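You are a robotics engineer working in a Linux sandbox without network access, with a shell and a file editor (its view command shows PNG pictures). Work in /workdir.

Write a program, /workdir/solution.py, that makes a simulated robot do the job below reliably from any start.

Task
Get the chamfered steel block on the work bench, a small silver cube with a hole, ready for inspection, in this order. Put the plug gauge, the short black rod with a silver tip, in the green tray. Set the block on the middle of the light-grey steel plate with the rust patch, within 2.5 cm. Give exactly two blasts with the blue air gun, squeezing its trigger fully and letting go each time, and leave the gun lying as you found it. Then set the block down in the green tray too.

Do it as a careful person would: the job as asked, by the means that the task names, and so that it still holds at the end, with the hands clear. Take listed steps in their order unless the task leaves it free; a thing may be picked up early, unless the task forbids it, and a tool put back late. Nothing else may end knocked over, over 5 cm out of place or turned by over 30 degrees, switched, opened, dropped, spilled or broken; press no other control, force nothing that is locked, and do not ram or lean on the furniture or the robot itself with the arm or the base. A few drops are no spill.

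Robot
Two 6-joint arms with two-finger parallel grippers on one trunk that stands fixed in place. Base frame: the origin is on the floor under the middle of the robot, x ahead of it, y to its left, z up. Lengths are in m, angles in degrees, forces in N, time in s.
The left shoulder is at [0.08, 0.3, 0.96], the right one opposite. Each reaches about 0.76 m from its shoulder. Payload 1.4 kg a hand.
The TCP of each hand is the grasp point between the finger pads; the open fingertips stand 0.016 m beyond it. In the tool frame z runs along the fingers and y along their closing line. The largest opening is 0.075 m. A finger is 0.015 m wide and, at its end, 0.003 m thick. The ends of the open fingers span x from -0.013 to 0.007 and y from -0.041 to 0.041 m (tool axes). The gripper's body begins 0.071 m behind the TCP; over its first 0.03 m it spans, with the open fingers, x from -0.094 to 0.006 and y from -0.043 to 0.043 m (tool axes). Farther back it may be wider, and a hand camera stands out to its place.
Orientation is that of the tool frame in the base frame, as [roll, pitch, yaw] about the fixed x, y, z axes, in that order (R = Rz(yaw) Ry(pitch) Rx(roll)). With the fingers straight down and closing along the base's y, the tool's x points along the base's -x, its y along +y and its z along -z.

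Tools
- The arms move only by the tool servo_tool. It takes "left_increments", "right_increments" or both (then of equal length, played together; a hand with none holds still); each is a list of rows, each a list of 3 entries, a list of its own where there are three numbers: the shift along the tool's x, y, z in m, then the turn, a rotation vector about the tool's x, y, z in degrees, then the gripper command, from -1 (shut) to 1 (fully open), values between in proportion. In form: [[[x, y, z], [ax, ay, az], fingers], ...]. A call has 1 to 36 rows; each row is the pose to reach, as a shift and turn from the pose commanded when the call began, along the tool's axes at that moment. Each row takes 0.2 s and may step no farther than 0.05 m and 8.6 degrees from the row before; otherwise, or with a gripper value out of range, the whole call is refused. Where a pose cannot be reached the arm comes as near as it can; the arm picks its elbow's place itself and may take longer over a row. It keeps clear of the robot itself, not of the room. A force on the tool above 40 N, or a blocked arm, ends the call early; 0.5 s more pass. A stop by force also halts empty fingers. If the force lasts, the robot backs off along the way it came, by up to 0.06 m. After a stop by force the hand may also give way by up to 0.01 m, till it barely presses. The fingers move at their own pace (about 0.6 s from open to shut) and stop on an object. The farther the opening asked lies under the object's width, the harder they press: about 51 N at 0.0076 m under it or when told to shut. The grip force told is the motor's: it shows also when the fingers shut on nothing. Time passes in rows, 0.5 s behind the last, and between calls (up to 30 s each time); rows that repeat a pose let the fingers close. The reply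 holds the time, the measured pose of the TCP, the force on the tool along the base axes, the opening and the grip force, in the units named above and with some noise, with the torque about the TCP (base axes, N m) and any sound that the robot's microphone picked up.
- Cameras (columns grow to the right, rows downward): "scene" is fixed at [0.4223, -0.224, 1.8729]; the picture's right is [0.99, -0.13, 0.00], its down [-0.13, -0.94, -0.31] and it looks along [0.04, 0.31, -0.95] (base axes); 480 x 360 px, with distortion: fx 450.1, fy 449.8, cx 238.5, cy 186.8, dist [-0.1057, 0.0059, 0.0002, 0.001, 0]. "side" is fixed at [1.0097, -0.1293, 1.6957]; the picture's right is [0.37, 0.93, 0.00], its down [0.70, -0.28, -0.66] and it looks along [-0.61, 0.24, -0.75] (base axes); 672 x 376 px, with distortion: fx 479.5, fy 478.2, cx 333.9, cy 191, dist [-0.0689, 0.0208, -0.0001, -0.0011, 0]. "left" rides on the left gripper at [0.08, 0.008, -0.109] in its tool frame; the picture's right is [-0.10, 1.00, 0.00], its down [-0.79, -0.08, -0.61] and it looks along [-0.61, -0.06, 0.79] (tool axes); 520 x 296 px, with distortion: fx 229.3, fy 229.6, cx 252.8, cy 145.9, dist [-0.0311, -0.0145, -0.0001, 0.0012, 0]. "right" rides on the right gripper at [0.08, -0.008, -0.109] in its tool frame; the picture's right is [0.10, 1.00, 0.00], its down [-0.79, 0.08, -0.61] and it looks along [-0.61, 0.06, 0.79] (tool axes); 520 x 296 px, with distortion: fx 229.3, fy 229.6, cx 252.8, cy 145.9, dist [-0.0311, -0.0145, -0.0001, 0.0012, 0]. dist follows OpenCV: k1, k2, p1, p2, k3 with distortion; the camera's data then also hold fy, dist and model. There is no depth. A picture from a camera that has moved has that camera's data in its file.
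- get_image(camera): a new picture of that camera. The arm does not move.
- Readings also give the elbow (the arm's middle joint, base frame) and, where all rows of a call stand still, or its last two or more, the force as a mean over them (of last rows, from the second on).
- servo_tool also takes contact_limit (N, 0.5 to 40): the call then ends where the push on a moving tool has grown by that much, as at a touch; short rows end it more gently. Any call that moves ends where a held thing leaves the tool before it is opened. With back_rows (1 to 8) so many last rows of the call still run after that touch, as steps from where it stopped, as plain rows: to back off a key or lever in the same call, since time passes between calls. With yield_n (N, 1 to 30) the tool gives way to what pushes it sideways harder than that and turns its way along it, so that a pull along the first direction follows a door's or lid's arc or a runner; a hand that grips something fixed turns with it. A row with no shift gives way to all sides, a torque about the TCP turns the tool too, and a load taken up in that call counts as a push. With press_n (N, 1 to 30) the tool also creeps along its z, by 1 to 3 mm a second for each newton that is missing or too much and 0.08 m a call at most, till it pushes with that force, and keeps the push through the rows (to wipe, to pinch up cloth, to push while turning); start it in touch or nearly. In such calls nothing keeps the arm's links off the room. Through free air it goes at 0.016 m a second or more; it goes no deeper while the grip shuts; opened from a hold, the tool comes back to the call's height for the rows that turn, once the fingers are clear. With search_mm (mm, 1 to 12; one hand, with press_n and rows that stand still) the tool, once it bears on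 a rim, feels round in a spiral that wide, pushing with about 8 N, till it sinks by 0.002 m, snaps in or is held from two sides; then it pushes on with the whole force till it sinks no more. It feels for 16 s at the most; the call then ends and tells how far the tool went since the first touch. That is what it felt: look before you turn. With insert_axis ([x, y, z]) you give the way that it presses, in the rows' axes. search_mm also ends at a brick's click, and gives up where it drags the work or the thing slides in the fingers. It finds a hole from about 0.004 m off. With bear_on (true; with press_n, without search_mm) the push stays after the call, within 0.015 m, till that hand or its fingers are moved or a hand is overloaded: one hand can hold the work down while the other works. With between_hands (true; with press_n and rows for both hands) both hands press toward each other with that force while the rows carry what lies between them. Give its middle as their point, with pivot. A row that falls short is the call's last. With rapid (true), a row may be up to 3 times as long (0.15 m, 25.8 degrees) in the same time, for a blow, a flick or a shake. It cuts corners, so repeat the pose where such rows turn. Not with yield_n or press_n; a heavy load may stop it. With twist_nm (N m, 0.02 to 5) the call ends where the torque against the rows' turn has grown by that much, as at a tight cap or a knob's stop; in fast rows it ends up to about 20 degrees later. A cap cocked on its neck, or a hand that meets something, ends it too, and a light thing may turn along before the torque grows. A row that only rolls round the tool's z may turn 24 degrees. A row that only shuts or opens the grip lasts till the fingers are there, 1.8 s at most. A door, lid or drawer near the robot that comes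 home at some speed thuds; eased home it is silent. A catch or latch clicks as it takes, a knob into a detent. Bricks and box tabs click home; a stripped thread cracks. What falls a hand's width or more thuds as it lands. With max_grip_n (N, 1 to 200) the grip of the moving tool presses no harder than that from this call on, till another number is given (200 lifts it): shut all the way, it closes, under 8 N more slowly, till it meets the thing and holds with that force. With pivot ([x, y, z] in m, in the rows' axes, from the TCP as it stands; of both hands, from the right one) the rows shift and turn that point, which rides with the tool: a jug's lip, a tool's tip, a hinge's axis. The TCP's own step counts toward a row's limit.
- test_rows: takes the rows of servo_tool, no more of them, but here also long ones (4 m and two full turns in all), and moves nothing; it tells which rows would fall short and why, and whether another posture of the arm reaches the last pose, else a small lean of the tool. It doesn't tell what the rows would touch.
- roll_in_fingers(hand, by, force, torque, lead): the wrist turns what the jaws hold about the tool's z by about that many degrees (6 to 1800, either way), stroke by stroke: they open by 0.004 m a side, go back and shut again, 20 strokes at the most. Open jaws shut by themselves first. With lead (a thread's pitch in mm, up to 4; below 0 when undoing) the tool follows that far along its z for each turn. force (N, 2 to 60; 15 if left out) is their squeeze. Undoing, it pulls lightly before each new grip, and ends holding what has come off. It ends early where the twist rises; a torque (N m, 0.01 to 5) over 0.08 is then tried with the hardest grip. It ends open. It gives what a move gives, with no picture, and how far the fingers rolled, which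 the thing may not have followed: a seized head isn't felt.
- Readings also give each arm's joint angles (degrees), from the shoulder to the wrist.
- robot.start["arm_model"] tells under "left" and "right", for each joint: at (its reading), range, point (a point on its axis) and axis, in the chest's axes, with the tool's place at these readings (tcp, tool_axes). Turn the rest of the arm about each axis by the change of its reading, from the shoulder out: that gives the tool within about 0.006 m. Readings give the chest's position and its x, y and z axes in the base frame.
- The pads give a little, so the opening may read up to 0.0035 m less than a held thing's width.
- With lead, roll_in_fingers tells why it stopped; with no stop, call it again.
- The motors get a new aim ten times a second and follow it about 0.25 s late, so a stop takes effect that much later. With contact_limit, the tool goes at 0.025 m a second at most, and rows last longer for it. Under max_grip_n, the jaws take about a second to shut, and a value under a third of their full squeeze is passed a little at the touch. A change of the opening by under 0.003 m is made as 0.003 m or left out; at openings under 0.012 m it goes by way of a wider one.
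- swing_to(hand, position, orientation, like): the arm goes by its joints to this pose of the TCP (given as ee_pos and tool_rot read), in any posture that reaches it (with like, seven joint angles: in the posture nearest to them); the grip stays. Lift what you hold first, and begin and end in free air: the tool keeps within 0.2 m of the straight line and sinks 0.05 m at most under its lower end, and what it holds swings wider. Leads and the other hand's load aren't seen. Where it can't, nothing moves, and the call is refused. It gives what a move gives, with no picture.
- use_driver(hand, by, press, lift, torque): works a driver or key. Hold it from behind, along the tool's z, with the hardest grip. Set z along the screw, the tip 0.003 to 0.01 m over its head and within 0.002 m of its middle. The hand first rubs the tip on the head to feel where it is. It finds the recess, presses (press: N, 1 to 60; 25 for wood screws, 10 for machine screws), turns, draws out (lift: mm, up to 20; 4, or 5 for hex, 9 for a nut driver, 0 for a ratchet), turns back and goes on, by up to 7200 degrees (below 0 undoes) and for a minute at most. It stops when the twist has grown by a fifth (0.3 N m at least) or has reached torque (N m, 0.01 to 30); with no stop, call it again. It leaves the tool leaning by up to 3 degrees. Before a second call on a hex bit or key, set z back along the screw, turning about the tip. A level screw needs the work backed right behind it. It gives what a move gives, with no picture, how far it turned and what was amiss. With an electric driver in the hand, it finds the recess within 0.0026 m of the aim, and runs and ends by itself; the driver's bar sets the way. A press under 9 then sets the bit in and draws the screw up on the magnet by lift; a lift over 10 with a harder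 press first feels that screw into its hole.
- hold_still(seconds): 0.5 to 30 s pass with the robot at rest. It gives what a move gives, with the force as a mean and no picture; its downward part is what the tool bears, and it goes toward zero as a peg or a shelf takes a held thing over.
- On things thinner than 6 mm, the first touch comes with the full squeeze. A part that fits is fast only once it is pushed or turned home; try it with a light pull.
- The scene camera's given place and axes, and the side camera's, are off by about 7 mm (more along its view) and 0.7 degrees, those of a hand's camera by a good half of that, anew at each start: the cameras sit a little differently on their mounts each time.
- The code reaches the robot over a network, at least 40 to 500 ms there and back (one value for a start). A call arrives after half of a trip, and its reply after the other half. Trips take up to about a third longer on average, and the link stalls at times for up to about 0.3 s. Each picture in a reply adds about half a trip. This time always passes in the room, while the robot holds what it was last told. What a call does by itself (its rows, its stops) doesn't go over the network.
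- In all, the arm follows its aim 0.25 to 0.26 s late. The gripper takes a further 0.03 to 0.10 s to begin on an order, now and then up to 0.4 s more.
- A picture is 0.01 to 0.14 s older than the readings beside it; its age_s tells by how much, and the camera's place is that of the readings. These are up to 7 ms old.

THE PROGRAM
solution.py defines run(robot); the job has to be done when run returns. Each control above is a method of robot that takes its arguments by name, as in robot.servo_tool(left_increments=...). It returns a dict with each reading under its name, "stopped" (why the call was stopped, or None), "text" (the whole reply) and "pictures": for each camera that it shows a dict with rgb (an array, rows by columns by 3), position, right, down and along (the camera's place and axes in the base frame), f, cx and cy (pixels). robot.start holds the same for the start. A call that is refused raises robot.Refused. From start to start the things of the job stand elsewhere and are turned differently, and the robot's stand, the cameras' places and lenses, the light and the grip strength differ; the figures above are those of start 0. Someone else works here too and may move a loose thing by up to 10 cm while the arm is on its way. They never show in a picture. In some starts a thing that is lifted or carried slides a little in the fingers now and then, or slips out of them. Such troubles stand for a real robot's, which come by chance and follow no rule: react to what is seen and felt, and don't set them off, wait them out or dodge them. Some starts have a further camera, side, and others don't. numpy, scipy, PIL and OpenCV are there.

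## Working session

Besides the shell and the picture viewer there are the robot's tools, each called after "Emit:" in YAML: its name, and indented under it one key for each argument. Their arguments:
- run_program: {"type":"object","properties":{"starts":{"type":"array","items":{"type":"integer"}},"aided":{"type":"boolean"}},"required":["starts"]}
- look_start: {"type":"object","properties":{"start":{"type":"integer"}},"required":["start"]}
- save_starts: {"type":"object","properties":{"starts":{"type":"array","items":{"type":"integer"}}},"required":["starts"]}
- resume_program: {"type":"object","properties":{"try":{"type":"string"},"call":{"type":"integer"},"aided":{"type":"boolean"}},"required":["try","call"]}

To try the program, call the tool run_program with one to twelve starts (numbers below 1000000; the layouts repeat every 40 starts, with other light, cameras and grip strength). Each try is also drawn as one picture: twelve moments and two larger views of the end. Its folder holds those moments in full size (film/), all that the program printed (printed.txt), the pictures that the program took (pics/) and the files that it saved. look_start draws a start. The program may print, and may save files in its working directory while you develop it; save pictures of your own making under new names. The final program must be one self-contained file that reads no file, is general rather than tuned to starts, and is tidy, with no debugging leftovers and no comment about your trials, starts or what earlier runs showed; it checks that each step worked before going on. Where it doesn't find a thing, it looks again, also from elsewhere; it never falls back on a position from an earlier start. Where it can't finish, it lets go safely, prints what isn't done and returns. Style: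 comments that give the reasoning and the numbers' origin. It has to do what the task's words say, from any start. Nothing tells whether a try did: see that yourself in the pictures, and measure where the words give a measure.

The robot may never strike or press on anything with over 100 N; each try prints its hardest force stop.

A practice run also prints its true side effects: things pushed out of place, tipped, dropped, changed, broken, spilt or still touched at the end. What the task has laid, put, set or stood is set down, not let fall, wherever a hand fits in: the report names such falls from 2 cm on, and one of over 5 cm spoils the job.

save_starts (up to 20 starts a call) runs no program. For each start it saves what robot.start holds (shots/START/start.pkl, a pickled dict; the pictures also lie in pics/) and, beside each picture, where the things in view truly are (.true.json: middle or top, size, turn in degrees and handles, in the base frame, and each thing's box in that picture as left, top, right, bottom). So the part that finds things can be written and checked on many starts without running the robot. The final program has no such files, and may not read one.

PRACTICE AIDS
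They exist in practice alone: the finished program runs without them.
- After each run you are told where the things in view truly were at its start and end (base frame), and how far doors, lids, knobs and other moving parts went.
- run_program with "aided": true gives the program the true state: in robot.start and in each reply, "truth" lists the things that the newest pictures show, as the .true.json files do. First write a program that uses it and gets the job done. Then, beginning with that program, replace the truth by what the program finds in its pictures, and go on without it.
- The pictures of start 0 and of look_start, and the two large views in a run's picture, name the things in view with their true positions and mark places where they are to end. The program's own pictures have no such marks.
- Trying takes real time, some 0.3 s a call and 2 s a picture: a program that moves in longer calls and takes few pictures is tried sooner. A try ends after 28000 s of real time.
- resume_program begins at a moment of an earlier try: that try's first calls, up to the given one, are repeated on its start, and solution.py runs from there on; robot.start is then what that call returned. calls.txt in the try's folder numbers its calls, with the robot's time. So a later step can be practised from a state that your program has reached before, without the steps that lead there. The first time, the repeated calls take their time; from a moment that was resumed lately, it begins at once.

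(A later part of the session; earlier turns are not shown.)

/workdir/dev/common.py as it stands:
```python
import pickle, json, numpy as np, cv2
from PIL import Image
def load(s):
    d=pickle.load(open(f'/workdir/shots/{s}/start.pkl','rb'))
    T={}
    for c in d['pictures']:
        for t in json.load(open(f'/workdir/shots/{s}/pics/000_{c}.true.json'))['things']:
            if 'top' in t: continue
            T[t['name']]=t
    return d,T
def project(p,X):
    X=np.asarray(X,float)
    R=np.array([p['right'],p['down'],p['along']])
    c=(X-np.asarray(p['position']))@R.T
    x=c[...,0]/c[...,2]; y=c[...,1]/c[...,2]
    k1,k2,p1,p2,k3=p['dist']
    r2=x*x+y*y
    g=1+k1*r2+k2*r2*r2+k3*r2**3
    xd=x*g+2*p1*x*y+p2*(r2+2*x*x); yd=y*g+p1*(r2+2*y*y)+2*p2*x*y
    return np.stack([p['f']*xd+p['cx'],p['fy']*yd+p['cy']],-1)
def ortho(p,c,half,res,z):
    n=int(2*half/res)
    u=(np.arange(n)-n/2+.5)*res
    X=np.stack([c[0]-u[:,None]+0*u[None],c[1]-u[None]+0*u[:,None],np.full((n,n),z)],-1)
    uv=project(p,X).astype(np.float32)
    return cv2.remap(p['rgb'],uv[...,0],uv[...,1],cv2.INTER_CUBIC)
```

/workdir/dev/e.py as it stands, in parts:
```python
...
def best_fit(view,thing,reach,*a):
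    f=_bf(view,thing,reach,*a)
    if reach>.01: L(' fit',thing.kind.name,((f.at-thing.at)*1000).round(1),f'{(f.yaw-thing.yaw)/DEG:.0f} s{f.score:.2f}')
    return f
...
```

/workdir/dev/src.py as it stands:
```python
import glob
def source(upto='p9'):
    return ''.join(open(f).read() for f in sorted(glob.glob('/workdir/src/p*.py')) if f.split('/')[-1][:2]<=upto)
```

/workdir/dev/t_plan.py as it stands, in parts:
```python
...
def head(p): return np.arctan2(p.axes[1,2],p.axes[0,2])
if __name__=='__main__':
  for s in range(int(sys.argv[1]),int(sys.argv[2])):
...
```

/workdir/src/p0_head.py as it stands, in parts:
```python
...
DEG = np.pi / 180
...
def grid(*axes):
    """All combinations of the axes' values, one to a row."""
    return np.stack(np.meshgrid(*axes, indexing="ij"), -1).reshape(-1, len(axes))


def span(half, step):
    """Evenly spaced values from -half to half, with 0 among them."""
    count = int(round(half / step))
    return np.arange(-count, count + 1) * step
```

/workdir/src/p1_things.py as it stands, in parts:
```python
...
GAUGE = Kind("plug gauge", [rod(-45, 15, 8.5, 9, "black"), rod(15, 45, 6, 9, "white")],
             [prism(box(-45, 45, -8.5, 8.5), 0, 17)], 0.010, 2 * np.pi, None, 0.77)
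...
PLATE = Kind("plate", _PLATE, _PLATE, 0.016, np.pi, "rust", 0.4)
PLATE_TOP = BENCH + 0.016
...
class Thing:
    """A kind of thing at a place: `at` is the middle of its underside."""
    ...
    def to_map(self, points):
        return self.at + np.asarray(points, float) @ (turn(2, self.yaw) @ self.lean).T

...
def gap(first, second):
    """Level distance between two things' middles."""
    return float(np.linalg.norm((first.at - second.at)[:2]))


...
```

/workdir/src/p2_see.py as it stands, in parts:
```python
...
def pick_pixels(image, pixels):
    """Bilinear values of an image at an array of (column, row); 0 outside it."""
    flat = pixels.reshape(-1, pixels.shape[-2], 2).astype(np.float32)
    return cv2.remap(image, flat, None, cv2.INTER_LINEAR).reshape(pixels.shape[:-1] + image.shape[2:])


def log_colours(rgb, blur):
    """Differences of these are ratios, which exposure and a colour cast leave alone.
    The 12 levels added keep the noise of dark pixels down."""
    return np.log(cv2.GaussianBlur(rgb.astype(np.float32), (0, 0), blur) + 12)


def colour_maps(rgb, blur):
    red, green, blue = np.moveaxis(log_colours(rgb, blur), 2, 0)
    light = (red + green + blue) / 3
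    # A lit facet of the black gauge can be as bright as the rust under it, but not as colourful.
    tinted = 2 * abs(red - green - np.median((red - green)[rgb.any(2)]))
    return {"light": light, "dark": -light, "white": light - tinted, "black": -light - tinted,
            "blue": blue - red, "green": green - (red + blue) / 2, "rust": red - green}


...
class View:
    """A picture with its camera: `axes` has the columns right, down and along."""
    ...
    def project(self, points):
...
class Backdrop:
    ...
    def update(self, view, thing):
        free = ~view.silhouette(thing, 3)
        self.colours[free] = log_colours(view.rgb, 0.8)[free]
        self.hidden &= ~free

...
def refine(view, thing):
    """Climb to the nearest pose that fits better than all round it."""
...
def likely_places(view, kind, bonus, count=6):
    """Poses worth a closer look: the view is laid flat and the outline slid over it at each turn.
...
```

View /workdir/dev/o.png

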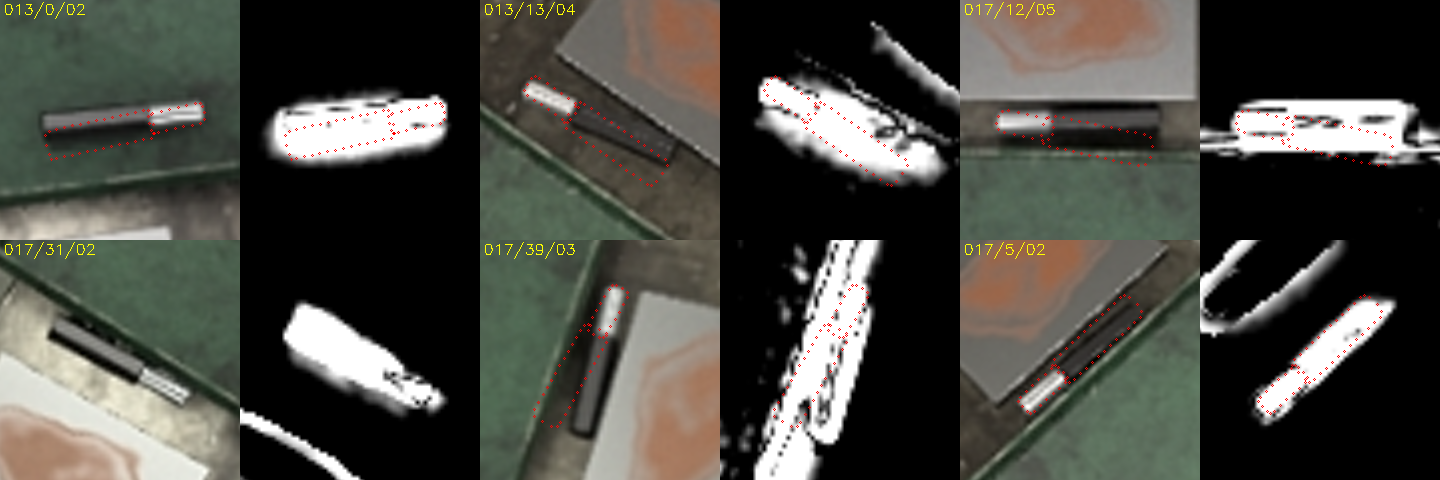

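```bash
cd /workdir/dev; cat > mkcases.py <<'EOF'
import sys,glob,pickle
from src import source
exec(source('p9'))
from common import load
C=[]
for d in sorted(glob.glob('/workdir/runs/0*')):
    prev=None; off=None
    for f in sorted(glob.glob(d+'/scene*.pkl')):
        D=pickle.load(open(f,'rb')); T={t['name'][-5:]:t for t in D['truth']}
        if max(np.hypot(h[0]-.34,abs(h[1])-.4) for h in D['hand'])>.05 and off is not None: continue
        g=T.get('gauge'); key=g and (tuple(np.round(np.array(g['centre'])/.004)),round(g['yaw']/3))
        if off is None:
            v=View(D['pic']); off=refine(v,likely_places(v,PLATE,0*v.grey)[0]).at[:2]-T['plate']['centre'][:2]; prev=key; continue
        if key==prev or not g: continue
        prev=key; C.append((d[-12:]+f[-6:-4],D['pic'],np.array([*(g['centre'][:2]+off),g['centre'][2]-.0085]),(g['yaw']+180)*DEG))
for s in range(40):
    d,T=load(s); v=View(d['pictures']['scene']); g=T['plug gauge']
    off=refine(v,likely_places(v,PLATE,0*v.grey)[0]).at[:2]-T['steel plate']['centre'][:2]
    C.append((f'start{s}',d['pictures']['scene'],np.array([*(g['centre'][:2]+off),PLATE_TOP]),(g['yaw']+180)*DEG))
pickle.dump(C,open('cases.pkl','wb')); print(len(C))
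EOF
python3 mkcases.py; cat > t_look.py <<'EOF'
import sys,pickle
from src import source
exec(source('p2'))
C=pickle.load(open('cases.pkl','rb'))
_cm=colour_maps
def test(name,f):
    global colour_maps
    def colour_maps(rgb,blur):
        m=_cm(rgb,blur); r,g,b=np.moveaxis(log_colours(rgb,blur),2,0); m.update(f(r,g,b,m)); return m
    E=[];S=[];bad=[]
    for n,p,at,yaw in C:
        v=View(p); t=Thing(GAUGE,at,yaw)
        t2=refine(v,best_fit(v,t,.012,.002,span(20*DEG,4*DEG)))
        e=t2.to_map([[-.03,0,0],[.03,0,0]])-t.to_map([[-.03,0,0],[.03,0,0]]); e=abs(e@ahead(yaw+np.pi/2)).max()*1000
        E.append(e);S.append(t2.score)
        if e>5: bad.append(f'{n[-6:]}:{e:.0f}')
    E=np.array(E);S=np.array(S); k=len(C)-40
    print(name,'moved: err %.1f score %.2f min %.2f | start: err %.1f score %.2f min %.2f'%(E[:k].mean(),S[:k].mean(),S[:k].min(),E[k:].mean(),S[k:].mean(),S[k:].min()),' '.join(bad),flush=True)
def ahead(h): return np.array([np.cos(h),np.sin(h),0])
if __name__=='__main__':
    test('now',lambda r,g,b,m:{})
    for a,w in [(1,3),(.5,3),(.3,3),(.15,2)]:
        test(f'a{a} w{w}',lambda r,g,b,m:{'black':-a*m['light']-w*np.hypot(r-g,b-g),'white':max(a,.5)*m['light']-w*np.hypot(r-g,b-g)})
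EOF
time python3 t_look.py
```

```text
69
now moved: err 3.9 score 0.85 min 0.60 | start: err 1.3 score 0.92 min 0.86 art002:10 rt1304:12 rt1205:16 art306:13 rt3903:19
a1 w3 moved: err 2.9 score 0.89 min 0.69 | start: err 1.1 score 0.93 min 0.88 rt1205:15 rt3903:20 art502:6
a0.5 w3 moved: err 2.1 score 0.89 min 0.70 | start: err 1.0 score 0.90 min 0.85 rt1205:14
a0.3 w3 moved: err 1.5 score 0.88 min 0.80 | start: err 1.0 score 0.87 min 0.81 
a0.15 w2 moved: err 1.6 score 0.82 min 0.72 | start: err 1.0 score 0.82 min 0.74 
real	0m24.932s
user	0m24.135s
sys	0m0.797s
```

```bash
cd /workdir/dev; cat > t_look2.py <<'EOF'
import t_look as T, numpy as np
for a,a2,w in [(.35,.7,3),(.4,1,3),(.4,.7,4),(.3,1,3),(.5,1,5)]:
    T.test(f'a{a} {a2} w{w}',lambda r,g,b,m:{'black':-a*m['light']-w*np.hypot(r-g,b-g),'white':a2*m['light']-w*np.hypot(r-g,b-g)})
EOF
python3 t_look2.py
cd ../src; python3 - <<'EOF'
p=open('p2_see.py').read()
old=p[p.index("    # A lit facet of the black gauge"):p.index('            "blue": blue - red')]
new='''    # A lit facet of the black gauge can be as bright as what it lies on, and its shadow is
    # darker still. But bench, rust and paint are all tinted, while the gauge is plain grey.
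    tinted = 3 * np.hypot(red - green, blue - green)
    return {"light": light, "dark": -light, "white": light - tinted, "black": -light / 3 - tinted,
'''
open('p2_see.py','w').write(p.replace(old,new))
EOF
cd ../dev; cat > t_gauge.py <<'EOF'
import sys,time
from multiprocessing import Pool
from src import source
exec(source('p2'))
from common import load
def one(s):
    d,T=load(s); v=View(d['pictures']['scene'])
    plate=refine(v,likely_places(v,PLATE,0*v.grey)[0])
    off=plate.at[:2]-T['steel plate']['centre'][:2]
    C=likely_places(v,GAUGE,0*v.grey,6)
    for c in C:
        if gap(c,plate)<.06: c.at[2]=PLATE_TOP
    F=[refine(v,c) for c in C]; g=T['plug gauge']
    right=[(f.score,i) for i,f in enumerate(F) if np.linalg.norm(f.at[:2]-off-g['centre'][:2])<.012]
    wrong=sorted([f for f in F if np.linalg.norm(f.at[:2]-off-g['centre'][:2])>.02],key=lambda f:-f.score)
    return f'{s}: '+(f'{max(right)[0]:.2f}#{max(right)[1]}' if right else 'NONE')+f'/{wrong[0].score:.2f}'+(f'@{((wrong[0].at-plate.at)[:2]*100).round()}' if wrong[0].score>.68 else '')
print(' | '.join(Pool(2).map(one,range(int(sys.argv[1]),int(sys.argv[2])))))
EOF
time python3 t_gauge.py 0 40
```

```text
a0.35 0.7 w3 moved: err 1.4 score 0.89 min 0.80 | start: err 1.0 score 0.88 min 0.83 
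a0.4 1 w3 moved: err 1.5 score 0.90 min 0.78 | start: err 1.1 score 0.89 min 0.84 
a0.4 0.7 w4 moved: err 1.5 score 0.90 min 0.83 | start: err 1.0 score 0.88 min 0.82 
a0.3 1 w3 moved: err 1.5 score 0.88 min 0.81 | start: err 1.1 score 0.87 min 0.82 
a0.5 1 w5 moved: err 1.5 score 0.91 min 0.84 | start: err 1.0 score 0.89 min 0.83 
0: 0.88#0/0.80@[21. 38.] | 1: 0.87#0/0.69@[20. 38.] | 2: 0.90#0/0.72@[-12.  26.] | 3: 0.88#0/0.71@[-17.  30.] | 4: 0.90#0/0.73@[-13. -36.] | 5: 0.89#0/0.75@[ 17. -31.] | 6: 0.89#0/0.74@[ 16. -37.] | 7: 0.89#0/0.70@[ 15. -36.] | 8: 0.88#0/0.70@[ 15. -37.] | 9: 0.88#0/0.73@[39. 37.] | 10: 0.91#0/0.73@[ 15. -38.] | 11: 0.89#0/0.71@[ 14. -38.] | 12: 0.87#0/0.74@[21. 38.] | 13: 0.91#0/0.72@[ 18. -29.] | 14: 0.89#0/0.78@[21. 39.] | 15: 0.87#0/0.73@[-21. -48.] | 16: 0.92#0/0.73@[-17.  26.] | 17: 0.88#0/0.76@[ 17. -31.] | 18: 0.83#0/0.80@[20. 39.] | 19: 0.85#0/0.68@[21. 36.] | 20: 0.86#0/0.74@[ 17. -32.] | 21: 0.86#0/0.72@[ 17. -29.] | 22: 0.86#0/0.77@[20. 39.] | 23: 0.85#0/0.76@[ 15. -39.] | 24: 0.89#0/0.75@[ 16. -38.] | 25: 0.88#0/0.75@[21. 39.] | 26: 0.83#0/0.72@[20. 37.] | 27: 0.87#0/0.75@[22. 39.] | 28: 0.91#0/0.66 | 29: 0.85#0/0.78@[22. 38.] | 30: 0.88#0/0.73@[ 16. -36.] | 31: 0.83#0/0.67 | 32: 0.88#0/0.77@[21. 37.] | 33: 0.85#0/0.74@[21. 37.] | 34: 0.91#0/0.72@[21. 39.] | 35: 0.86#0/0.75@[14. 39.] | 36: 0.89#0/0.76@[ 16. -37.] | 37: 0.91#0/0.76@[23. 39.] | 38: 0.83#0/0.73@[ 12. -30.] | 39: 0.92#0/0.71@[17. 38.]
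real	1m14.354s
user	2m26.115s
sys	0m0.820s
```

```bash
cd /workdir/src; sed -i 's/tinted = 3 \* np.hypot/tinted = 5 * np.hypot/; s#"black": -light / 3 - tinted#"black": -light / 2 - tinted#' p2_see.py; cd ../dev; cat > t_gauge.py <<'EOF'
import sys,time,pickle
from multiprocessing import Pool
from src import source
exec(source('p2'))
C=pickle.load(open('cases.pkl','rb'))
def con(v,f):
    L=log_colours(v.rgb,.5)
    h=pick_pixels(L,v.project(f.to_map(grid(np.linspace(-.04,.01,8),[-.004,0,.004],[.012]))[None]))[0]
    t=pick_pixels(L,v.project(f.to_map(grid(np.linspace(.02,.04,5),[-.002,.002],[.012]))[None]))[0]
    tint=lambda c:np.hypot(*(c.mean(0)[[0,2]]-c.mean(0)[1]))
    return f.score,t.mean()-h.mean(),h.mean()-np.median(L),tint(h),tint(t),h.mean(1).std()
def one(c):
    n,p,at,yaw=c; v=View(p)
    t=refine(v,Thing(GAUGE,at,yaw))
    F=[refine(v,c) for c in likely_places(v,GAUGE,0*v.grey,6) if gap(c,t)>.02]
    return con(v,t),[con(v,f) for f in F if gap(f,t)>.02]
R=Pool(2).map(one,C); T=np.array([r[0] for r in R]); W=np.array([w for r in R for w in r[1]]); pickle.dump((T,W),open('tw.pkl','wb'))
np.set_printoptions(precision=2,suppress=True)
print('true',np.percentile(T,[0,5,50,95,100],axis=0)); print('false >.68',(W[:,0]>.68).sum(),np.percentile(W[W[:,0]>.68],[0,5,50,95,100],axis=0))
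print(W[np.argsort(-W[:,0])][:12])
EOF
time python3 t_gauge.py
```

```text
true [[ 0.83  0.44 -0.56  0.01  0.    0.04]
 [ 0.85  0.83 -0.53  0.03  0.01  0.06]
 [ 0.9   1.09 -0.33  0.07  0.03  0.17]
 [ 0.94  1.26 -0.12  0.13  0.07  0.34]
 [ 0.95  1.31  0.05  0.15  0.09  0.38]]
false >.68 290 [[ 0.68 -1.05 -0.94  0.    0.    0.05]
 [ 0.69  0.02 -0.46  0.02  0.01  0.1 ]
 [ 0.75  0.14 -0.02  0.06  0.05  0.16]
 [ 0.8   0.62  0.38  0.13  0.11  0.42]
 [ 0.84  1.12  0.48  0.28  0.19  0.55]]
[[ 0.84  0.31 -0.08  0.05  0.03  0.3 ]
 [ 0.84  0.22  0.01  0.02  0.01  0.24]
 [ 0.83  0.22  0.03  0.02  0.01  0.23]
 [ 0.82  0.22 -0.01  0.02  0.02  0.24]
 [ 0.82  0.21  0.1   0.02  0.02  0.18]
 [ 0.81  0.22  0.03  0.03  0.02  0.21]
 [ 0.81  0.3   0.29  0.01  0.    0.28]
 [ 0.81  0.31  0.27  0.01  0.    0.28]
 [ 0.8   0.07 -0.07  0.06  0.06  0.13]
 [ 0.8   0.18 -0.09  0.07  0.07  0.16]
 [ 0.8   0.32  0.08  0.01  0.01  0.37]
 [ 0.8   0.11 -0.02  0.05  0.05  0.14]]
real	1m36.277s
user	3m2.968s
sys	0m1.330s
```

```bash
cd /workdir/dev; wc -l src/*.py; cat src/p0_head.py src/p1_things.py src/p2_see.py
```

```text
wc: 'src/*.py': No such file or directory
cat: src/p0_head.py: No such file or directory
cat: src/p1_things.py: No such file or directory
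cat: src/p2_see.py: No such file or directory
```

```bash
cd /workdir/dev; cat src/p3_arm.py src/p4_hand.py
```

```text
cat: src/p3_arm.py: No such file or directory
cat: src/p4_hand.py: No such file or directory
```

```bash
cd /workdir/dev; cat src/p5_plan.py
```

```text
cat: src/p5_plan.py: No such file or directory
```

```bash
cd /workdir/dev; cat src/p6_job.py; cat build.py log.py gap.py drop.py rep.py
```

```text
import sys
from src import source
open('/workdir/solution.py','w').write(source(sys.argv[2] if len(sys.argv)>2 else 'p4')+open(sys.argv[1]).read() if len(sys.argv)>1 else source())


# ---- dev logging
np.set_printoptions(suppress=True,linewidth=200)
_log=open('log.txt','w')
def L(*a): print(*a,file=_log,flush=True)
def _st(h):
    p=h.pose
    return f"{h.side[0]} t{h.reply['t']:.1f} at {(p.at*1000).round(1)} tilt {np.arccos(-p.axes[2,2])/DEG:.1f} lead {((h.aim.at-h.read.at)*1000).round(0)} op {h.opening*1000:.1f} {h.reply.get('stopped') or ''}{' OUT' if 'out of reach' in h.reply.get('text','') else ''}"
def _wrap(cls,name,post):
    f=getattr(cls,name)
    def g(self,*a,**k):
        try: r=f(self,*a,**k)
        except (Upset,Unfinished) as e:
            L('!!',name,e); raise
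        post(self,r,*a,**k); return r
    setattr(cls,name,g)
def _txt(h):
    t=h.reply['text']; m=re.findall(r'[^\n]*(?:sound|hear|hiss|thud|click)[^\n]*',t)
    return ' '.join(m)[:200]
_wrap(Hand,'move',lambda h,r,*p,**k:L('  move',_st(h),'err',((h.pose.at-p[-1].at)*1000).round(1),f'{h.pose.angle_to(p[-1])/DEG:.1f}'))
_wrap(Hand,'drive',lambda h,r,*p,**k:_txt(h) and L('  SOUND',_txt(h)))
_wrap(Hand,'set_fingers',lambda h,r,o:L(' fingers',o,_st(h),h.reply[h.side+'_grip_force'],_txt(h)))
_wrap(Hand,'bear_down',lambda h,r,p,d:L(' down',_st(h),'dz %.1f'%((h.pose.at[2]-p.at[2])*1000)))
_look=Hand.look
def _l(h,*a,**k):
    b=h.pose; h.count=0; r=_look(h,*a,**k); L(' look',r[1],h.count,((h.pose.at-b.at)*1000).round(1),h.mount_shift*1000); return r
Hand.look=_l
def _th(t): return f"{t.kind.name} {(t.at*1000).round(0)} {t.yaw/DEG:.0f} s{t.score:.2f}"+(f" lean{np.arccos(t.lean[2,2])/DEG:.0f}" if t.lean[2,2]<.999 else "")
_wrap(Job,'survey',lambda j,r:L('SURVEY',' | '.join(_th(t) for t in j.things.values())))
_bf=best_fit
def best_fit(view,thing,reach,*a):
    f=_bf(view,thing,reach,*a)
    if reach>.01: L(' fit',thing.kind.name,((f.at-thing.at)*1000).round(1),f'{(f.yaw-thing.yaw)/DEG:.0f} s{f.score:.2f}')
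    return f
_pt=plan_transfer
def plan_transfer(hands,thing,target,*a):
    p=_pt(hands,thing,target,*a)
    L('PLAN',thing.kind.name,target.kind.name,p and f"{p.hand.side} cost {p.cost:.1f} tilt {np.arccos(-p.grasp.axes[2,2])/DEG:.0f} grasp {((p.grasp.at-thing.at)*1000).round(0)} spot {(target.to_own(p.spot)*1000).round(0)} swing {wrap(p.swing)/DEG:.0f} open {p.opening*1000:.0f}")
    return p
_pd=plan_drag
def plan_drag(*a):
    p=_pd(*a); L('DRAG',p and f"{p[0].side} tilt {np.arccos(-p[1].axes[2,2])/DEG:.0f} xz {p[1].axes[:,0].round(2)} way {(p[2]*1000).round(0)}"); return p
_ps=plan_squeeze
def plan_squeeze(hands,gun,*a):
    p=_ps(hands,gun,*a); L('GUN',p and f"{p[0].side} tilt {np.arccos(-p[1].axes[2,2])/DEG:.0f} head {wrap(np.arctan2(p[1].axes[1,2],p[1].axes[0,2])-gun.yaw)/DEG:.0f}"); return p

# ---- practice harness: put the gauge in the gap, then let the program fetch it
import pickle
_cp=carrying_poses; _done=[]
def carrying_poses(hand,thing,taken,placed,things):
    start,end=_cp(hand,thing,taken,placed,things)
    if _done: return start,end
    _done.append(1)
    rng=np.random.default_rng(int(hand.robot.start['pictures']['scene']['rgb'].sum()))
    plate=next(t for t in things if t.kind is PLATE); tray=next(t for t in things if t.kind is TRAY)
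    s=np.sign(plate.to_own(tray.at)[1]); fw=np.sign(np.cos(plate.yaw))
    spot=plate.to_map([fw*rng.uniform(-.01,.025),s*rng.uniform(.058,.066),.030])
    head=np.arctan2(taken.axes[1,2],taken.axes[0,2])
    p=carried(taken,thing,spot,wrap(plate.yaw-head,np.pi))
    hand.rise(start); hand.move(p.shifted(UP*.012)); hand.settle(p.shifted(UP*.012)); hand.move(p,speed=.05); hand.settle(p)
    hand.set_fingers(min(hand.opening+.012,OPEN)); hand.fingers=-1; hand.opening=0
    raise Upset('practice drop')
_n=[0]
def _scene_view(j):
    r=j.robot.get_image(camera='scene'); v=View(r['pictures']['scene']); _n[0]+=1
    tr=[t for t in r.get('truth',[]) if 'centre' in t and t['name'] in('plug gauge','chamfered steel block','steel plate','green tray','air blow gun')]
    pickle.dump(dict(pic=r['pictures']['scene'],truth=tr,things={k.name:(t.at,t.yaw,t.score) for k,t in j.things.items()},hand=[h.pose.at for h in j.hands]),open(f'scene{_n[0]:02d}.pkl','wb'))
    L('TRUTH',' | '.join(f"{t['name'][-5:]} {(np.array(t['centre'])*1000).round()} {t['yaw']} tilt {t.get('tilt')}" for t in tr if t['name'][-5:] in('gauge',' tray','plate')))
    return v
Job.scene_view=_scene_view
_wrap(Hand,'slide_in',lambda h,r,p,w:L(' SLID',_st(h),'off',((h.pose.at-p.at)*1000).round(1),'way',(w*1000).round()))
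def run(robot):
    j=Job(robot)
    try:
        j.survey()
        for h in j.hands: j.calibrate(h)
        j.put(GAUGE,TRAY)
    except Unfinished as e: print('Not done',e)

# ---- practice harness: let things fall on the way, to get pictures of how they land
import pickle
_rng=None; _drops={}
_cp=carrying_poses
def carrying_poses(hand,thing,taken,placed,things):
    global _rng
    if _rng is None: _rng=np.random.default_rng(int(hand.robot.start['pictures']['scene']['rgb'].sum()))
    start,end=_cp(hand,thing,taken,placed,things)
    plate=next(t for t in things if t.kind is PLATE)
    key=(thing.kind.name,placed.at[2]-(taken.at[2]-thing.foot[2])>.91)
    if key in _drops: return start,end
    _drops[key]=1
    y=abs(np.array([plate.to_own(thing.at+(placed.at-taken.at)*u)[1] for u in np.linspace(0,1,100)]))
    want_y=_rng.uniform(.052,.072) if key[1] else _rng.uniform(.052,.082)
    u=np.abs(y-want_y).argmin()/99
    hand.rise(start); hand.move(start.towards(end,u)); hand.set_fingers(min(hand.opening+.012,OPEN)); hand.fingers=-1; hand.opening=0
    L('DROP',key,round(want_y*1000))
    raise Upset('practice drop')
_sv=Job.scene_view; _n=[0]
def _scene_view(j):
    r=j.robot.get_image(camera='scene'); v=View(r['pictures']['scene']); _n[0]+=1
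    tr=[t for t in r.get('truth',[]) if 'centre' in t and t['name'] in('plug gauge','chamfered steel block','steel plate','green tray','air blow gun')]
    pickle.dump(dict(pic=r['pictures']['scene'],truth=tr,things={k.name:(t.at,t.yaw,t.score) for k,t in j.things.items()},hand=[h.pose.at for h in j.hands]),open(f'scene{_n[0]:02d}.pkl','wb'))
    L('TRUTH',' | '.join(f"{t['name'][-5:]} {(np.array(t['centre'])*1000).round()} {t['yaw']} tilt {t.get('tilt')}" for t in tr if t['name'][-5:] in('gauge','block','plate')))
    return v
Job.scene_view=_scene_view
"""short digest of runs: python3 rep.py first [last]"""
import sys,glob,re
a=int(sys.argv[1]); b=int(sys.argv[2]) if len(sys.argv)>2 else 9999
for d in sorted(glob.glob('/workdir/runs/*_start*'),key=lambda d:int(d.split('/')[-1].split('_')[0])):
    n=int(d.split('/')[-1].split('_')[0])
    if not a<=n<=b: continue
    try: Ls=open(d+'/log.txt').read().splitlines()
    except OSError: print(d,'no log'); continue
    o=[]; gun=[]
    for l in Ls:
        l=l.strip()
        if l.startswith('PLAN'):
            m=re.match(r'PLAN (\w+).* (\w+) (left|right) cost (\S+) tilt (\d+)',l)
            o.append(f'[{m[1][0]}>{m[2][0]} {m[3][0]} c{m[4]} t{m[5]}]' if m else '[NONE]')
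        elif l.startswith(('DRAG','GUN')): o.append('['+l+']')
        elif l.startswith('!!'): o.append(l[:90])
        elif l.startswith('look False'): o.append('LOOKFAIL')
        elif l.startswith('fit'): o.append(re.search(r's(\d\.\d+)',l)[1])
        elif l.startswith('fingers 0 '): o.append('op'+re.search(r'op (\S+)',l)[1])
        elif l.startswith('down'): o.append('dz'+l.split('dz ')[1])
        elif l.startswith('SOUND'): o.append('<'+l[13:30]+'>')
        elif l.startswith('SURVEY'):
            m=re.search(r'air gun \[(.*?)\] (\S+)',l); gun.append(m[2])
    print(d.split('/')[-1],' '.join(o),'gunyaw',gun[:1],gun[-1:])cat: src/p6_job.py: No such file or directory
```

```bash
cd /workdir; ls; cat dev/src.py; wc -l src/*.py; cat src/p0_head.py src/p1_things.py src/p2_see.py
```

```text
dev
pics
runs
shots
solution.py
src
start0
import glob
def source(upto='p9'):
    return ''.join(open(f).read() for f in sorted(glob.glob('/workdir/src/p*.py')) if f.split('/')[-1][:2]<=upto)
   62 src/p0_head.py
  140 src/p1_things.py
  225 src/p2_see.py
  109 src/p3_arm.py
  290 src/p4_hand.py
  254 src/p5_plan.py
  256 src/p6_job.py
 1336 total
"""Get the steel block ready for inspection.

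Order of work: plug gauge into the tray, block onto the plate, two blasts of the air gun,
block into the tray.

The fixed scene camera serves as the map: every thing is found in it by its outline. The arms'
readings are off by several degrees, so each hand finds out where it truly is by matching the
bench's grain in its own camera with that map. All planning is done in the map's frame.
Lengths are in m and angles in radians, unless a name or a comment says otherwise.
"""
import copy
import re
from dataclasses import dataclass, field, replace

import cv2
import numpy as np
from scipy.spatial.transform import Rotation

MM = 0.001
DEG = np.pi / 180
UP = np.array([0.0, 0.0, 1.0])

# Height of the bench top. It only fixes the plane of the map: the hands measure their own height
# above the real surface with their cameras.
BENCH = 0.900


class Unfinished(Exception):
    """The job can't be carried on; the message says why."""


def turn(axis, angle):
    """Rotation matrices about the x (0), y (1) or z (2) axis, for one angle or an array of them."""
    angle = np.asarray(angle, float)
    i, j = (axis + 1) % 3, (axis + 2) % 3
    matrix = np.zeros(angle.shape + (3, 3))
    matrix[..., axis, axis] = 1
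    matrix[..., i, i] = matrix[..., j, j] = np.cos(angle)
    matrix[..., j, i] = np.sin(angle)
    matrix[..., i, j] = -np.sin(angle)
    return matrix


def wrap(angle, period=2 * np.pi):
    return (angle + period / 2) % period - period / 2


def rotation_vector(matrix):
    return Rotation.from_matrix(matrix).as_rotvec()


def grid(*axes):
    """All combinations of the axes' values, one to a row."""
    return np.stack(np.meshgrid(*axes, indexing="ij"), -1).reshape(-1, len(axes))


def span(half, step):
    """Evenly spaced values from -half to half, with 0 among them."""
    count = int(round(half / step))
    return np.arange(-count, count + 1) * step


# ---------------------------------------------------------------------------------------------
# The things of the job, as sets of convex solids
# ---------------------------------------------------------------------------------------------

@dataclass
class Part:
    """A convex solid; `look` names the colour that sets it off from its surroundings."""
    corners: np.ndarray   # its plan, anticlockwise
    top: float
    vertices: np.ndarray
    look: str


def prism(corners_mm, bottom_mm, top_mm, look=None):
    """The vertices are the top corners, then the bottom ones."""
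    vertices = np.array([(x, y, z) for z in (top_mm, bottom_mm) for x, y in corners_mm]) * MM
    return Part(np.array(corners_mm) * MM, top_mm * MM, vertices, look)


def rod(x0, x1, radius, axis_height, look):
    ring = np.arange(8) * np.pi / 4
    vertices = np.array([(x, radius * np.cos(a), axis_height + radius * np.sin(a)) for x in (x0, x1) for a in ring])
    return Part(np.array(box(x0, x1, -radius, radius)) * MM, (axis_height + radius) * MM, vertices * MM, look)


def box(x0, x1, y0, y1):
    return [(x0, y0), (x1, y0), (x1, y1), (x0, y1)]


@dataclass(eq=False)
class Kind:
    name: str
    parts: list       # what a camera sees of it
    solids: list      # what a hand must keep clear of
    height: float     # level of the outline that is seen from above
    symmetry: float   # it looks the same after this turn
    colour: str       # colour of its middle, if that tells it from other things
    least: float      # outline score below which it counts as not found

    @property
    def width(self):
        return 2 * self.solids[0].corners[:, 1].max()


# Sizes in mm, measured in rectified camera pictures.
_BLOCK = [prism(box(-21, 21, -21, 21), 0, 36, "any")]
_HOLE = prism([(7 * np.cos(a), 7 * np.sin(a)) for a in np.arange(8) * np.pi / 4], 36, 36, "dark")
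BLOCK = Kind("block", _BLOCK + [_HOLE], _BLOCK, 0.036, np.pi / 2, None, 0.58)

GAUGE = Kind("plug gauge", [rod(-45, 15, 8.5, 9, "black"), rod(15, 45, 6, 9, "white")],
             [prism(box(-45, 45, -8.5, 8.5), 0, 17)], 0.010, 2 * np.pi, None, 0.77)

_PLATE = [prism(box(-70, 70, -50, 50), 0, 16, "any")]
PLATE = Kind("plate", _PLATE, _PLATE, 0.016, np.pi, "rust", 0.4)
PLATE_TOP = BENCH + 0.016

TRAY = Kind("tray", [prism(box(-130, 130, -100, 100), 0, 28, "green")],
            [prism(box(*wall), 0, 28) for wall in [(-130, 130, 94, 100), (-130, 130, -100, -94),
                                                   (124, 130, -100, 100), (-130, -124, -100, 100)]],
            0.028, np.pi, "green", 0.4)
TRAY_FLOOR = BENCH + 0.004
TRAY_OUTSIDE = np.array([0.130, 0.100])

# The gun lies on its side. Its origin is the trigger's hinge, with the nozzle along -x.
_GUN = [prism([(-21, -25), (48, -26), (25, -3), (-22, -2)], 3, 19, "blue"),      # barrel
        prism([(48, -27), (111, 4), (101, 26), (25, -3)], 3, 19, "blue"),        # handle
        prism([(4, -2), (64, 33), (60, 39), (25, 19), (-1, 1)], 4, 16, "blue")]  # trigger
GUN = Kind("air gun", _GUN,
           [prism(part.corners / MM, 0, 22) for part in _GUN]
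           + [prism(box(-128, -21, -16, -6), 0, 15),                             # nozzle
              prism([(108, 10), (150, 22), (146, 38), (104, 26)], 0, 17)],       # hose coupling
           0.017, 2 * np.pi, None, 0.62)


@dataclass
class Thing:
    """A kind of thing at a place: `at` is the middle of its underside."""
    kind: Kind
    at: np.ndarray
    yaw: float
    lean: np.ndarray = field(default_factory=lambda: np.eye(3))  # if it has fallen onto an edge
    score: float = 0.0

    def to_map(self, points):
        return self.at + np.asarray(points, float) @ (turn(2, self.yaw) @ self.lean).T

    def to_own(self, points):
        return (np.asarray(points, float) - self.at) @ (turn(2, self.yaw) @ self.lean)

    @property
    def vertices(self):
        return self.to_map(np.vstack([part.vertices for part in self.kind.solids]))

    @property
    def top(self):
        return self.vertices[:, 2].max()

    @property
    def foot(self):
        """Under its middle, level with its lowest corner."""
        return np.array([*self.vertices.mean(0)[:2], self.vertices[:, 2].min()])

    def distance(self, points):
        """Distance of points from its solids (negative inside; a little short near corners)."""
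        own = self.to_own(points)
        nearest = np.inf
        for part in self.kind.solids:
            side = np.roll(part.corners, -1, 0) - part.corners
            normals = side[:, ::-1] * [1, -1] / np.linalg.norm(side, axis=1)[:, None]
            beside = (own[..., :2] @ normals.T - (part.corners * normals).sum(1)).max(-1)
            above = own[..., 2] - part.top
            outside = np.hypot(np.maximum(beside, 0), np.maximum(above, 0))
            nearest = np.minimum(nearest, outside + np.minimum(np.maximum(beside, above), 0))
        return nearest


def gap(first, second):
    """Level distance between two things' middles."""
    return float(np.linalg.norm((first.at - second.at)[:2]))


def rested(thing, supports):
    """The block or the gauge at the height and lean at which its middle lies lowest."""
    if thing.kind is BLOCK:  # the underside is taken 3 mm smaller, as its place is known no better
        underside, slopes = grid(span(0.018, 0.0045), span(0.018, 0.0045), [0]), grid(*[span(0.8, 0.05)] * 2, [0])
    else:
        underside, slopes = grid(span(0.042, 0.003), [0], [0]), grid(span(0.6, 0.02), [0], [0])
    points = Thing(thing.kind, np.array([*thing.at[:2], BENCH]), thing.yaw).to_map(underside)
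    ground = np.full(len(points), BENCH)
    for support in supports:
        if support.kind is TRAY:
            ground[(abs(support.to_own(points)[:, :2]) < TRAY_OUTSIDE).all(1)] = TRAY_FLOOR
    for support in supports:
        ground = np.where(support.distance(points) <= 0, np.maximum(ground, support.top), ground)
    heights = (ground - slopes @ underside.T).max(1)
    best = (heights + MM * np.linalg.norm(slopes, axis=1)).argmin()
    lean = turn(1, -np.arctan(slopes[best, 0])) @ turn(0, np.arctan(slopes[best, 1]))
    return replace(thing, at=np.array([*thing.at[:2], heights[best]]), lean=lean)


# ---------------------------------------------------------------------------------------------
# Seeing
# ---------------------------------------------------------------------------------------------

def pick_pixels(image, pixels):
    """Bilinear values of an image at an array of (column, row); 0 outside it."""
    flat = pixels.reshape(-1, pixels.shape[-2], 2).astype(np.float32)
    return cv2.remap(image, flat, None, cv2.INTER_LINEAR).reshape(pixels.shape[:-1] + image.shape[2:])


def log_colours(rgb, blur):
    """Differences of these are ratios, which exposure and a colour cast leave alone.
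    The 12 levels added keep the noise of dark pixels down."""
    return np.log(cv2.GaussianBlur(rgb.astype(np.float32), (0, 0), blur) + 12)


def colour_maps(rgb, blur):
    red, green, blue = np.moveaxis(log_colours(rgb, blur), 2, 0)
    light = (red + green + blue) / 3
    # A lit facet of the black gauge can be as bright as what it lies on, and its shadow is
    # darker still. But bench, rust and paint are all tinted, while the gauge is plain grey.
    tinted = 5 * np.hypot(red - green, blue - green)
    return {"light": light, "dark": -light, "white": light - tinted, "black": -light / 2 - tinted,
            "blue": blue - red, "green": green - (red + blue) / 2, "rust": red - green}


def edge_fields(rgb, blur=0.8):
    """For each look, a field of vectors that point into it and reach length 1 at a clear edge.

    Bare steel may be brighter or darker than the bench. Its field, "any", holds the gradient
    with its angle doubled, which is the same for both.
    """
    slope = {look: cv2.Sobel(image, cv2.CV_32F, 1, 0) / 8 + 1j * cv2.Sobel(image, cv2.CV_32F, 0, 1) / 8
             for look, image in colour_maps(rgb, blur).items()}
    # Slopes per pixel of 0.04 in brightness and 0.02 in colour stand out from grain and noise.
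    fields = {look: g / np.hypot(abs(g), 0.02 if look in ("blue", "green") else 0.04) for look, g in slope.items()}
    light, blue = slope["light"], 2 * slope["blue"]
    fields["any"] = (light ** 2 + blue ** 2) / (abs(light) ** 2 + abs(blue) ** 2 + 0.04 ** 2)
    return {look: np.dstack([f.real, f.imag]).astype(np.float32) for look, f in fields.items()}


def field_direction(look, inward):
    """What the field of this look shows at an edge with these inward normals (complex numbers)."""
    inward = inward / np.maximum(abs(inward), 1e-9)
    direction = inward ** 2 if look == "any" else inward
    return np.stack([direction.real, direction.imag], -1)


class View:
    """A picture with its camera: `axes` has the columns right, down and along."""

    def __init__(self, picture):
        self.rgb = picture["rgb"]
        self.position = np.array(picture["position"], float)
        self.axes = Rotation.from_matrix(
            np.array([picture["right"], picture["down"], picture["along"]]).T).as_matrix()
        self.lens = np.array([[picture["f"], 0, picture["cx"]],
                              [0, picture.get("fy", picture["f"]), picture["cy"]], [0, 0, 1]])
        self.distortion = np.array(picture.get("dist", np.zeros(5)), float)
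        self.grey = np.log(self.rgb.astype(np.float32).mean(2) + 10)
        self.fields = edge_fields(self.rgb)
        self.clear = np.ones(self.rgb.shape[:2], np.uint8)  # 0 where the hand's own fingers are

    def placed(self, position, axes):
        view = copy.copy(self)
        view.position, view.axes = position, axes
        return view

    def project(self, points):
        local = (points - self.position) @ self.axes
        depth = np.maximum(local[..., 2], 1e-3)
        x, y = np.clip(local[..., 0] / depth, -4, 4), np.clip(local[..., 1] / depth, -4, 4)
        k1, k2, p1, p2, k3 = self.distortion
        r2 = np.minimum(x * x + y * y, 2.2)  # the polynomial folds back outside the picture
        radial = 1 + r2 * (k1 + r2 * (k2 + r2 * k3))
        bent = np.stack([x * radial + 2 * p1 * x * y + p2 * (r2 + 2 * x * x),
                         y * radial + p1 * (r2 + 2 * y * y) + 2 * p2 * x * y], -1)
        return bent * np.diag(self.lens)[:2] + self.lens[:2, 2]

    def rays(self):
        """The direction of every pixel, in the camera's own axes."""
        rows, columns = self.rgb.shape[:2]
        pixels = grid(np.arange(rows), np.arange(columns))[:, None, ::-1].astype(np.float32)
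        flat = cv2.undistortPoints(pixels, self.lens, self.distortion).reshape(rows, columns, 2)
        return np.dstack([flat, np.ones((rows, columns))])

    def cover(self, mask, points, margin):
        """Clear in a mask the outline of a convex solid, with a margin in pixels."""
        if ((points - self.position) @ self.axes[:, 2]).max() > 0:
            hull = cv2.convexHull(np.round(self.project(points)).astype(np.int32))
            cv2.fillConvexPoly(mask, hull, 0)
            cv2.polylines(mask, [hull], True, 0, 2 * margin + 1)

    def silhouette(self, thing, margin=0):
        mask = np.ones_like(self.clear)
        for part in thing.kind.parts:
            self.cover(mask, thing.to_map(part.vertices), margin)
        return mask == 0


class Backdrop:
    """The scene without one thing, pieced together from the pictures so far.

    Black on a dark bench or steel on steel has a faint outline, but it still differs from what
    was there before.
    """

    def __init__(self, view, thing):
        self.colours = log_colours(view.rgb, 0.8)
        self.hidden = view.silhouette(thing, 3)  # here it still shows the thing itself

    def update(self, view, thing):
        free = ~view.silhouette(thing, 3)
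        self.colours[free] = log_colours(view.rgb, 0.8)[free]
        self.hidden &= ~free

    def presence(self, view):
        """For each pixel, from 0 to 1: may the thing be there? Noise alone stays under 6 %."""
        change = log_colours(view.rgb, 0.8) - self.colours
        changed = np.clip((abs(change - np.median(change, axis=(0, 1))).max(2) - 0.06) / 0.1, 0, 1)
        return np.where(self.hidden, 1 - changed, changed).astype(np.float32)


def outline(view, thing):
    """The edges of a thing that this view should show.

    For each part: its look, points along the edges, and the field's direction expected there.
    """
    edges = []
    for part in thing.kind.parts:
        vertices = thing.to_map(part.vertices)
        pixels = view.project(vertices).astype(np.float32)
        ring = cv2.convexHull(pixels, returnPoints=False).ravel()
        sides = list(zip(ring, np.roll(ring, -1)))
        if part.look == "any":  # steel shows the whole rim of its top face, too
            count = len(part.corners)
            sides += [(i, (i + 1) % count) for i in range(count)
                      if (i, (i + 1) % count) not in sides and ((i + 1) % count, i) not in sides]
        points, inward = [], []
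        for i, j in sides:
            along = complex(*(pixels[j] - pixels[i]))
            count = int(np.clip(abs(along) / 2, 1, 16))
            share = (np.arange(count)[:, None] + 0.5) / count
            points.append(vertices[i] + share * (vertices[j] - vertices[i]))
            inward += [1j * along] * count
        edges.append((part.look, np.vstack(points), field_direction(part.look, np.array(inward))))
    return edges


def outline_scores(view, thing, shifts):
    """How well the picture bears out the outline (1 at best) for each level shift of the thing."""
    shifts = np.column_stack([shifts, np.zeros(len(shifts))])
    total, weight = 0.0, 0.0
    for look, points, direction in outline(view, thing):
        pixels = view.project(points + shifts[:, None])
        seen = pick_pixels(view.clear, pixels)
        agreement = ((pick_pixels(view.fields[look], pixels) * direction).sum(-1) * seen).sum(1)
        # Up to a third of an outline may be hidden without loss. The root gives a small part,
        # such as the block's hole, more say than its length alone would.
        part_weight = np.sqrt(len(points))
        total += part_weight * agreement / np.maximum(seen.sum(1), len(points) * 2 / 3)
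        weight += part_weight
    return total / weight


def best_fit(view, thing, reach, step, turns):
    """The best pose on a grid round the thing's present one."""
    shifts = grid(span(reach, step), span(reach, step))
    fits = []
    for yaw in thing.yaw + np.asarray(turns):
        scores = outline_scores(view, replace(thing, yaw=yaw), shifts)
        best = scores.argmax()
        fits.append(replace(thing, at=thing.at + [*shifts[best], 0], yaw=yaw, score=float(scores[best])))
    return max(fits, key=lambda fit: fit.score)


def refine(view, thing):
    """Climb to the nearest pose that fits better than all round it."""
    for _ in range(3):
        before, thing = thing, best_fit(view, thing, 0.009, 0.0015, span(6 * DEG, 2 * DEG))
        if gap(before, thing) < 0.006 and abs(before.yaw - thing.yaw) < 3 * DEG:
            break
    return best_fit(view, thing, 0.002, 0.0005, span(2 * DEG, 0.5 * DEG))


# The searched area is what the arms can reach, with room for half a tray round it.
SEARCH_CELL = 0.0025
SEARCH_X = np.arange(0.25, 1.00, SEARCH_CELL)
SEARCH_Y = np.arange(-0.60, 0.60, SEARCH_CELL)


def likely_places(view, kind, bonus, count=6):
    """Poses worth a closer look: the view is laid flat and the outline slid over it at each turn.
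    `bonus` is a picture of what is to be added to the score of a thing at each pixel."""
    plane = grid(SEARCH_X, SEARCH_Y, [BENCH + kind.height]).reshape(len(SEARCH_X), len(SEARCH_Y), 3)
    flat = pick_pixels(view.rgb, view.project(plane))
    fields = {look: cv2.split(vectors) for look, vectors in edge_fields(flat, 1.0).items()}
    half = int(max(np.linalg.norm(part.corners, axis=1).max() for part in kind.parts) / SEARCH_CELL) + 2
    best = np.full(plane.shape[:2], -1.0)
    best_yaw = np.zeros_like(best)
    # One step of the turn moves the far end of the outline by less than two cells.
    for yaw in np.linspace(0, kind.symmetry, int(kind.symmetry * half / 1.8), endpoint=False):
        score = 0
        for part in kind.parts:
            corners = (part.corners @ turn(2, yaw)[:2, :2].T / SEARCH_CELL + half)[:, ::-1]
            kernel = np.zeros((2 * half + 1, 2 * half + 1, 2), np.float32)
            for start, end in zip(corners, np.roll(corners, -1, 0)):
                direction = field_direction(part.look, np.array(-1j * complex(*(end - start))))
                cv2.line(kernel, np.round(start).astype(int), np.round(end).astype(int), direction.tolist())
            kernel /= np.linalg.norm(kernel, axis=2).sum() * len(kind.parts)
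            for component, weights in zip(fields[part.look], cv2.split(kernel)):
                score = score + cv2.filter2D(component, -1, weights, borderType=cv2.BORDER_CONSTANT)
        best_yaw[score > best] = yaw
        best = np.maximum(best, score)
    if kind.colour:
        # Rust and green paint lie about 0.15 above the bench's level in their maps.
        tint = colour_maps(flat, 1.0)[kind.colour]
        tinted = np.clip((tint - np.median(tint[flat.any(2)])) / 0.15, 0, 1)
        best *= np.minimum(3 * cv2.GaussianBlur(tinted, (0, 0), half / 4), 1)
    best += cv2.GaussianBlur(pick_pixels(bonus, view.project(plane)), (0, 0), 2)
    peaks = np.argwhere(best == cv2.dilate(best, np.ones((11, 11))))
    peaks = sorted(peaks, key=lambda peak: -best[tuple(peak)])[:1 if kind.colour else count]
    return [Thing(kind, np.array([SEARCH_X[i], SEARCH_Y[j], BENCH]), best_yaw[i, j]) for i, j in peaks]
```

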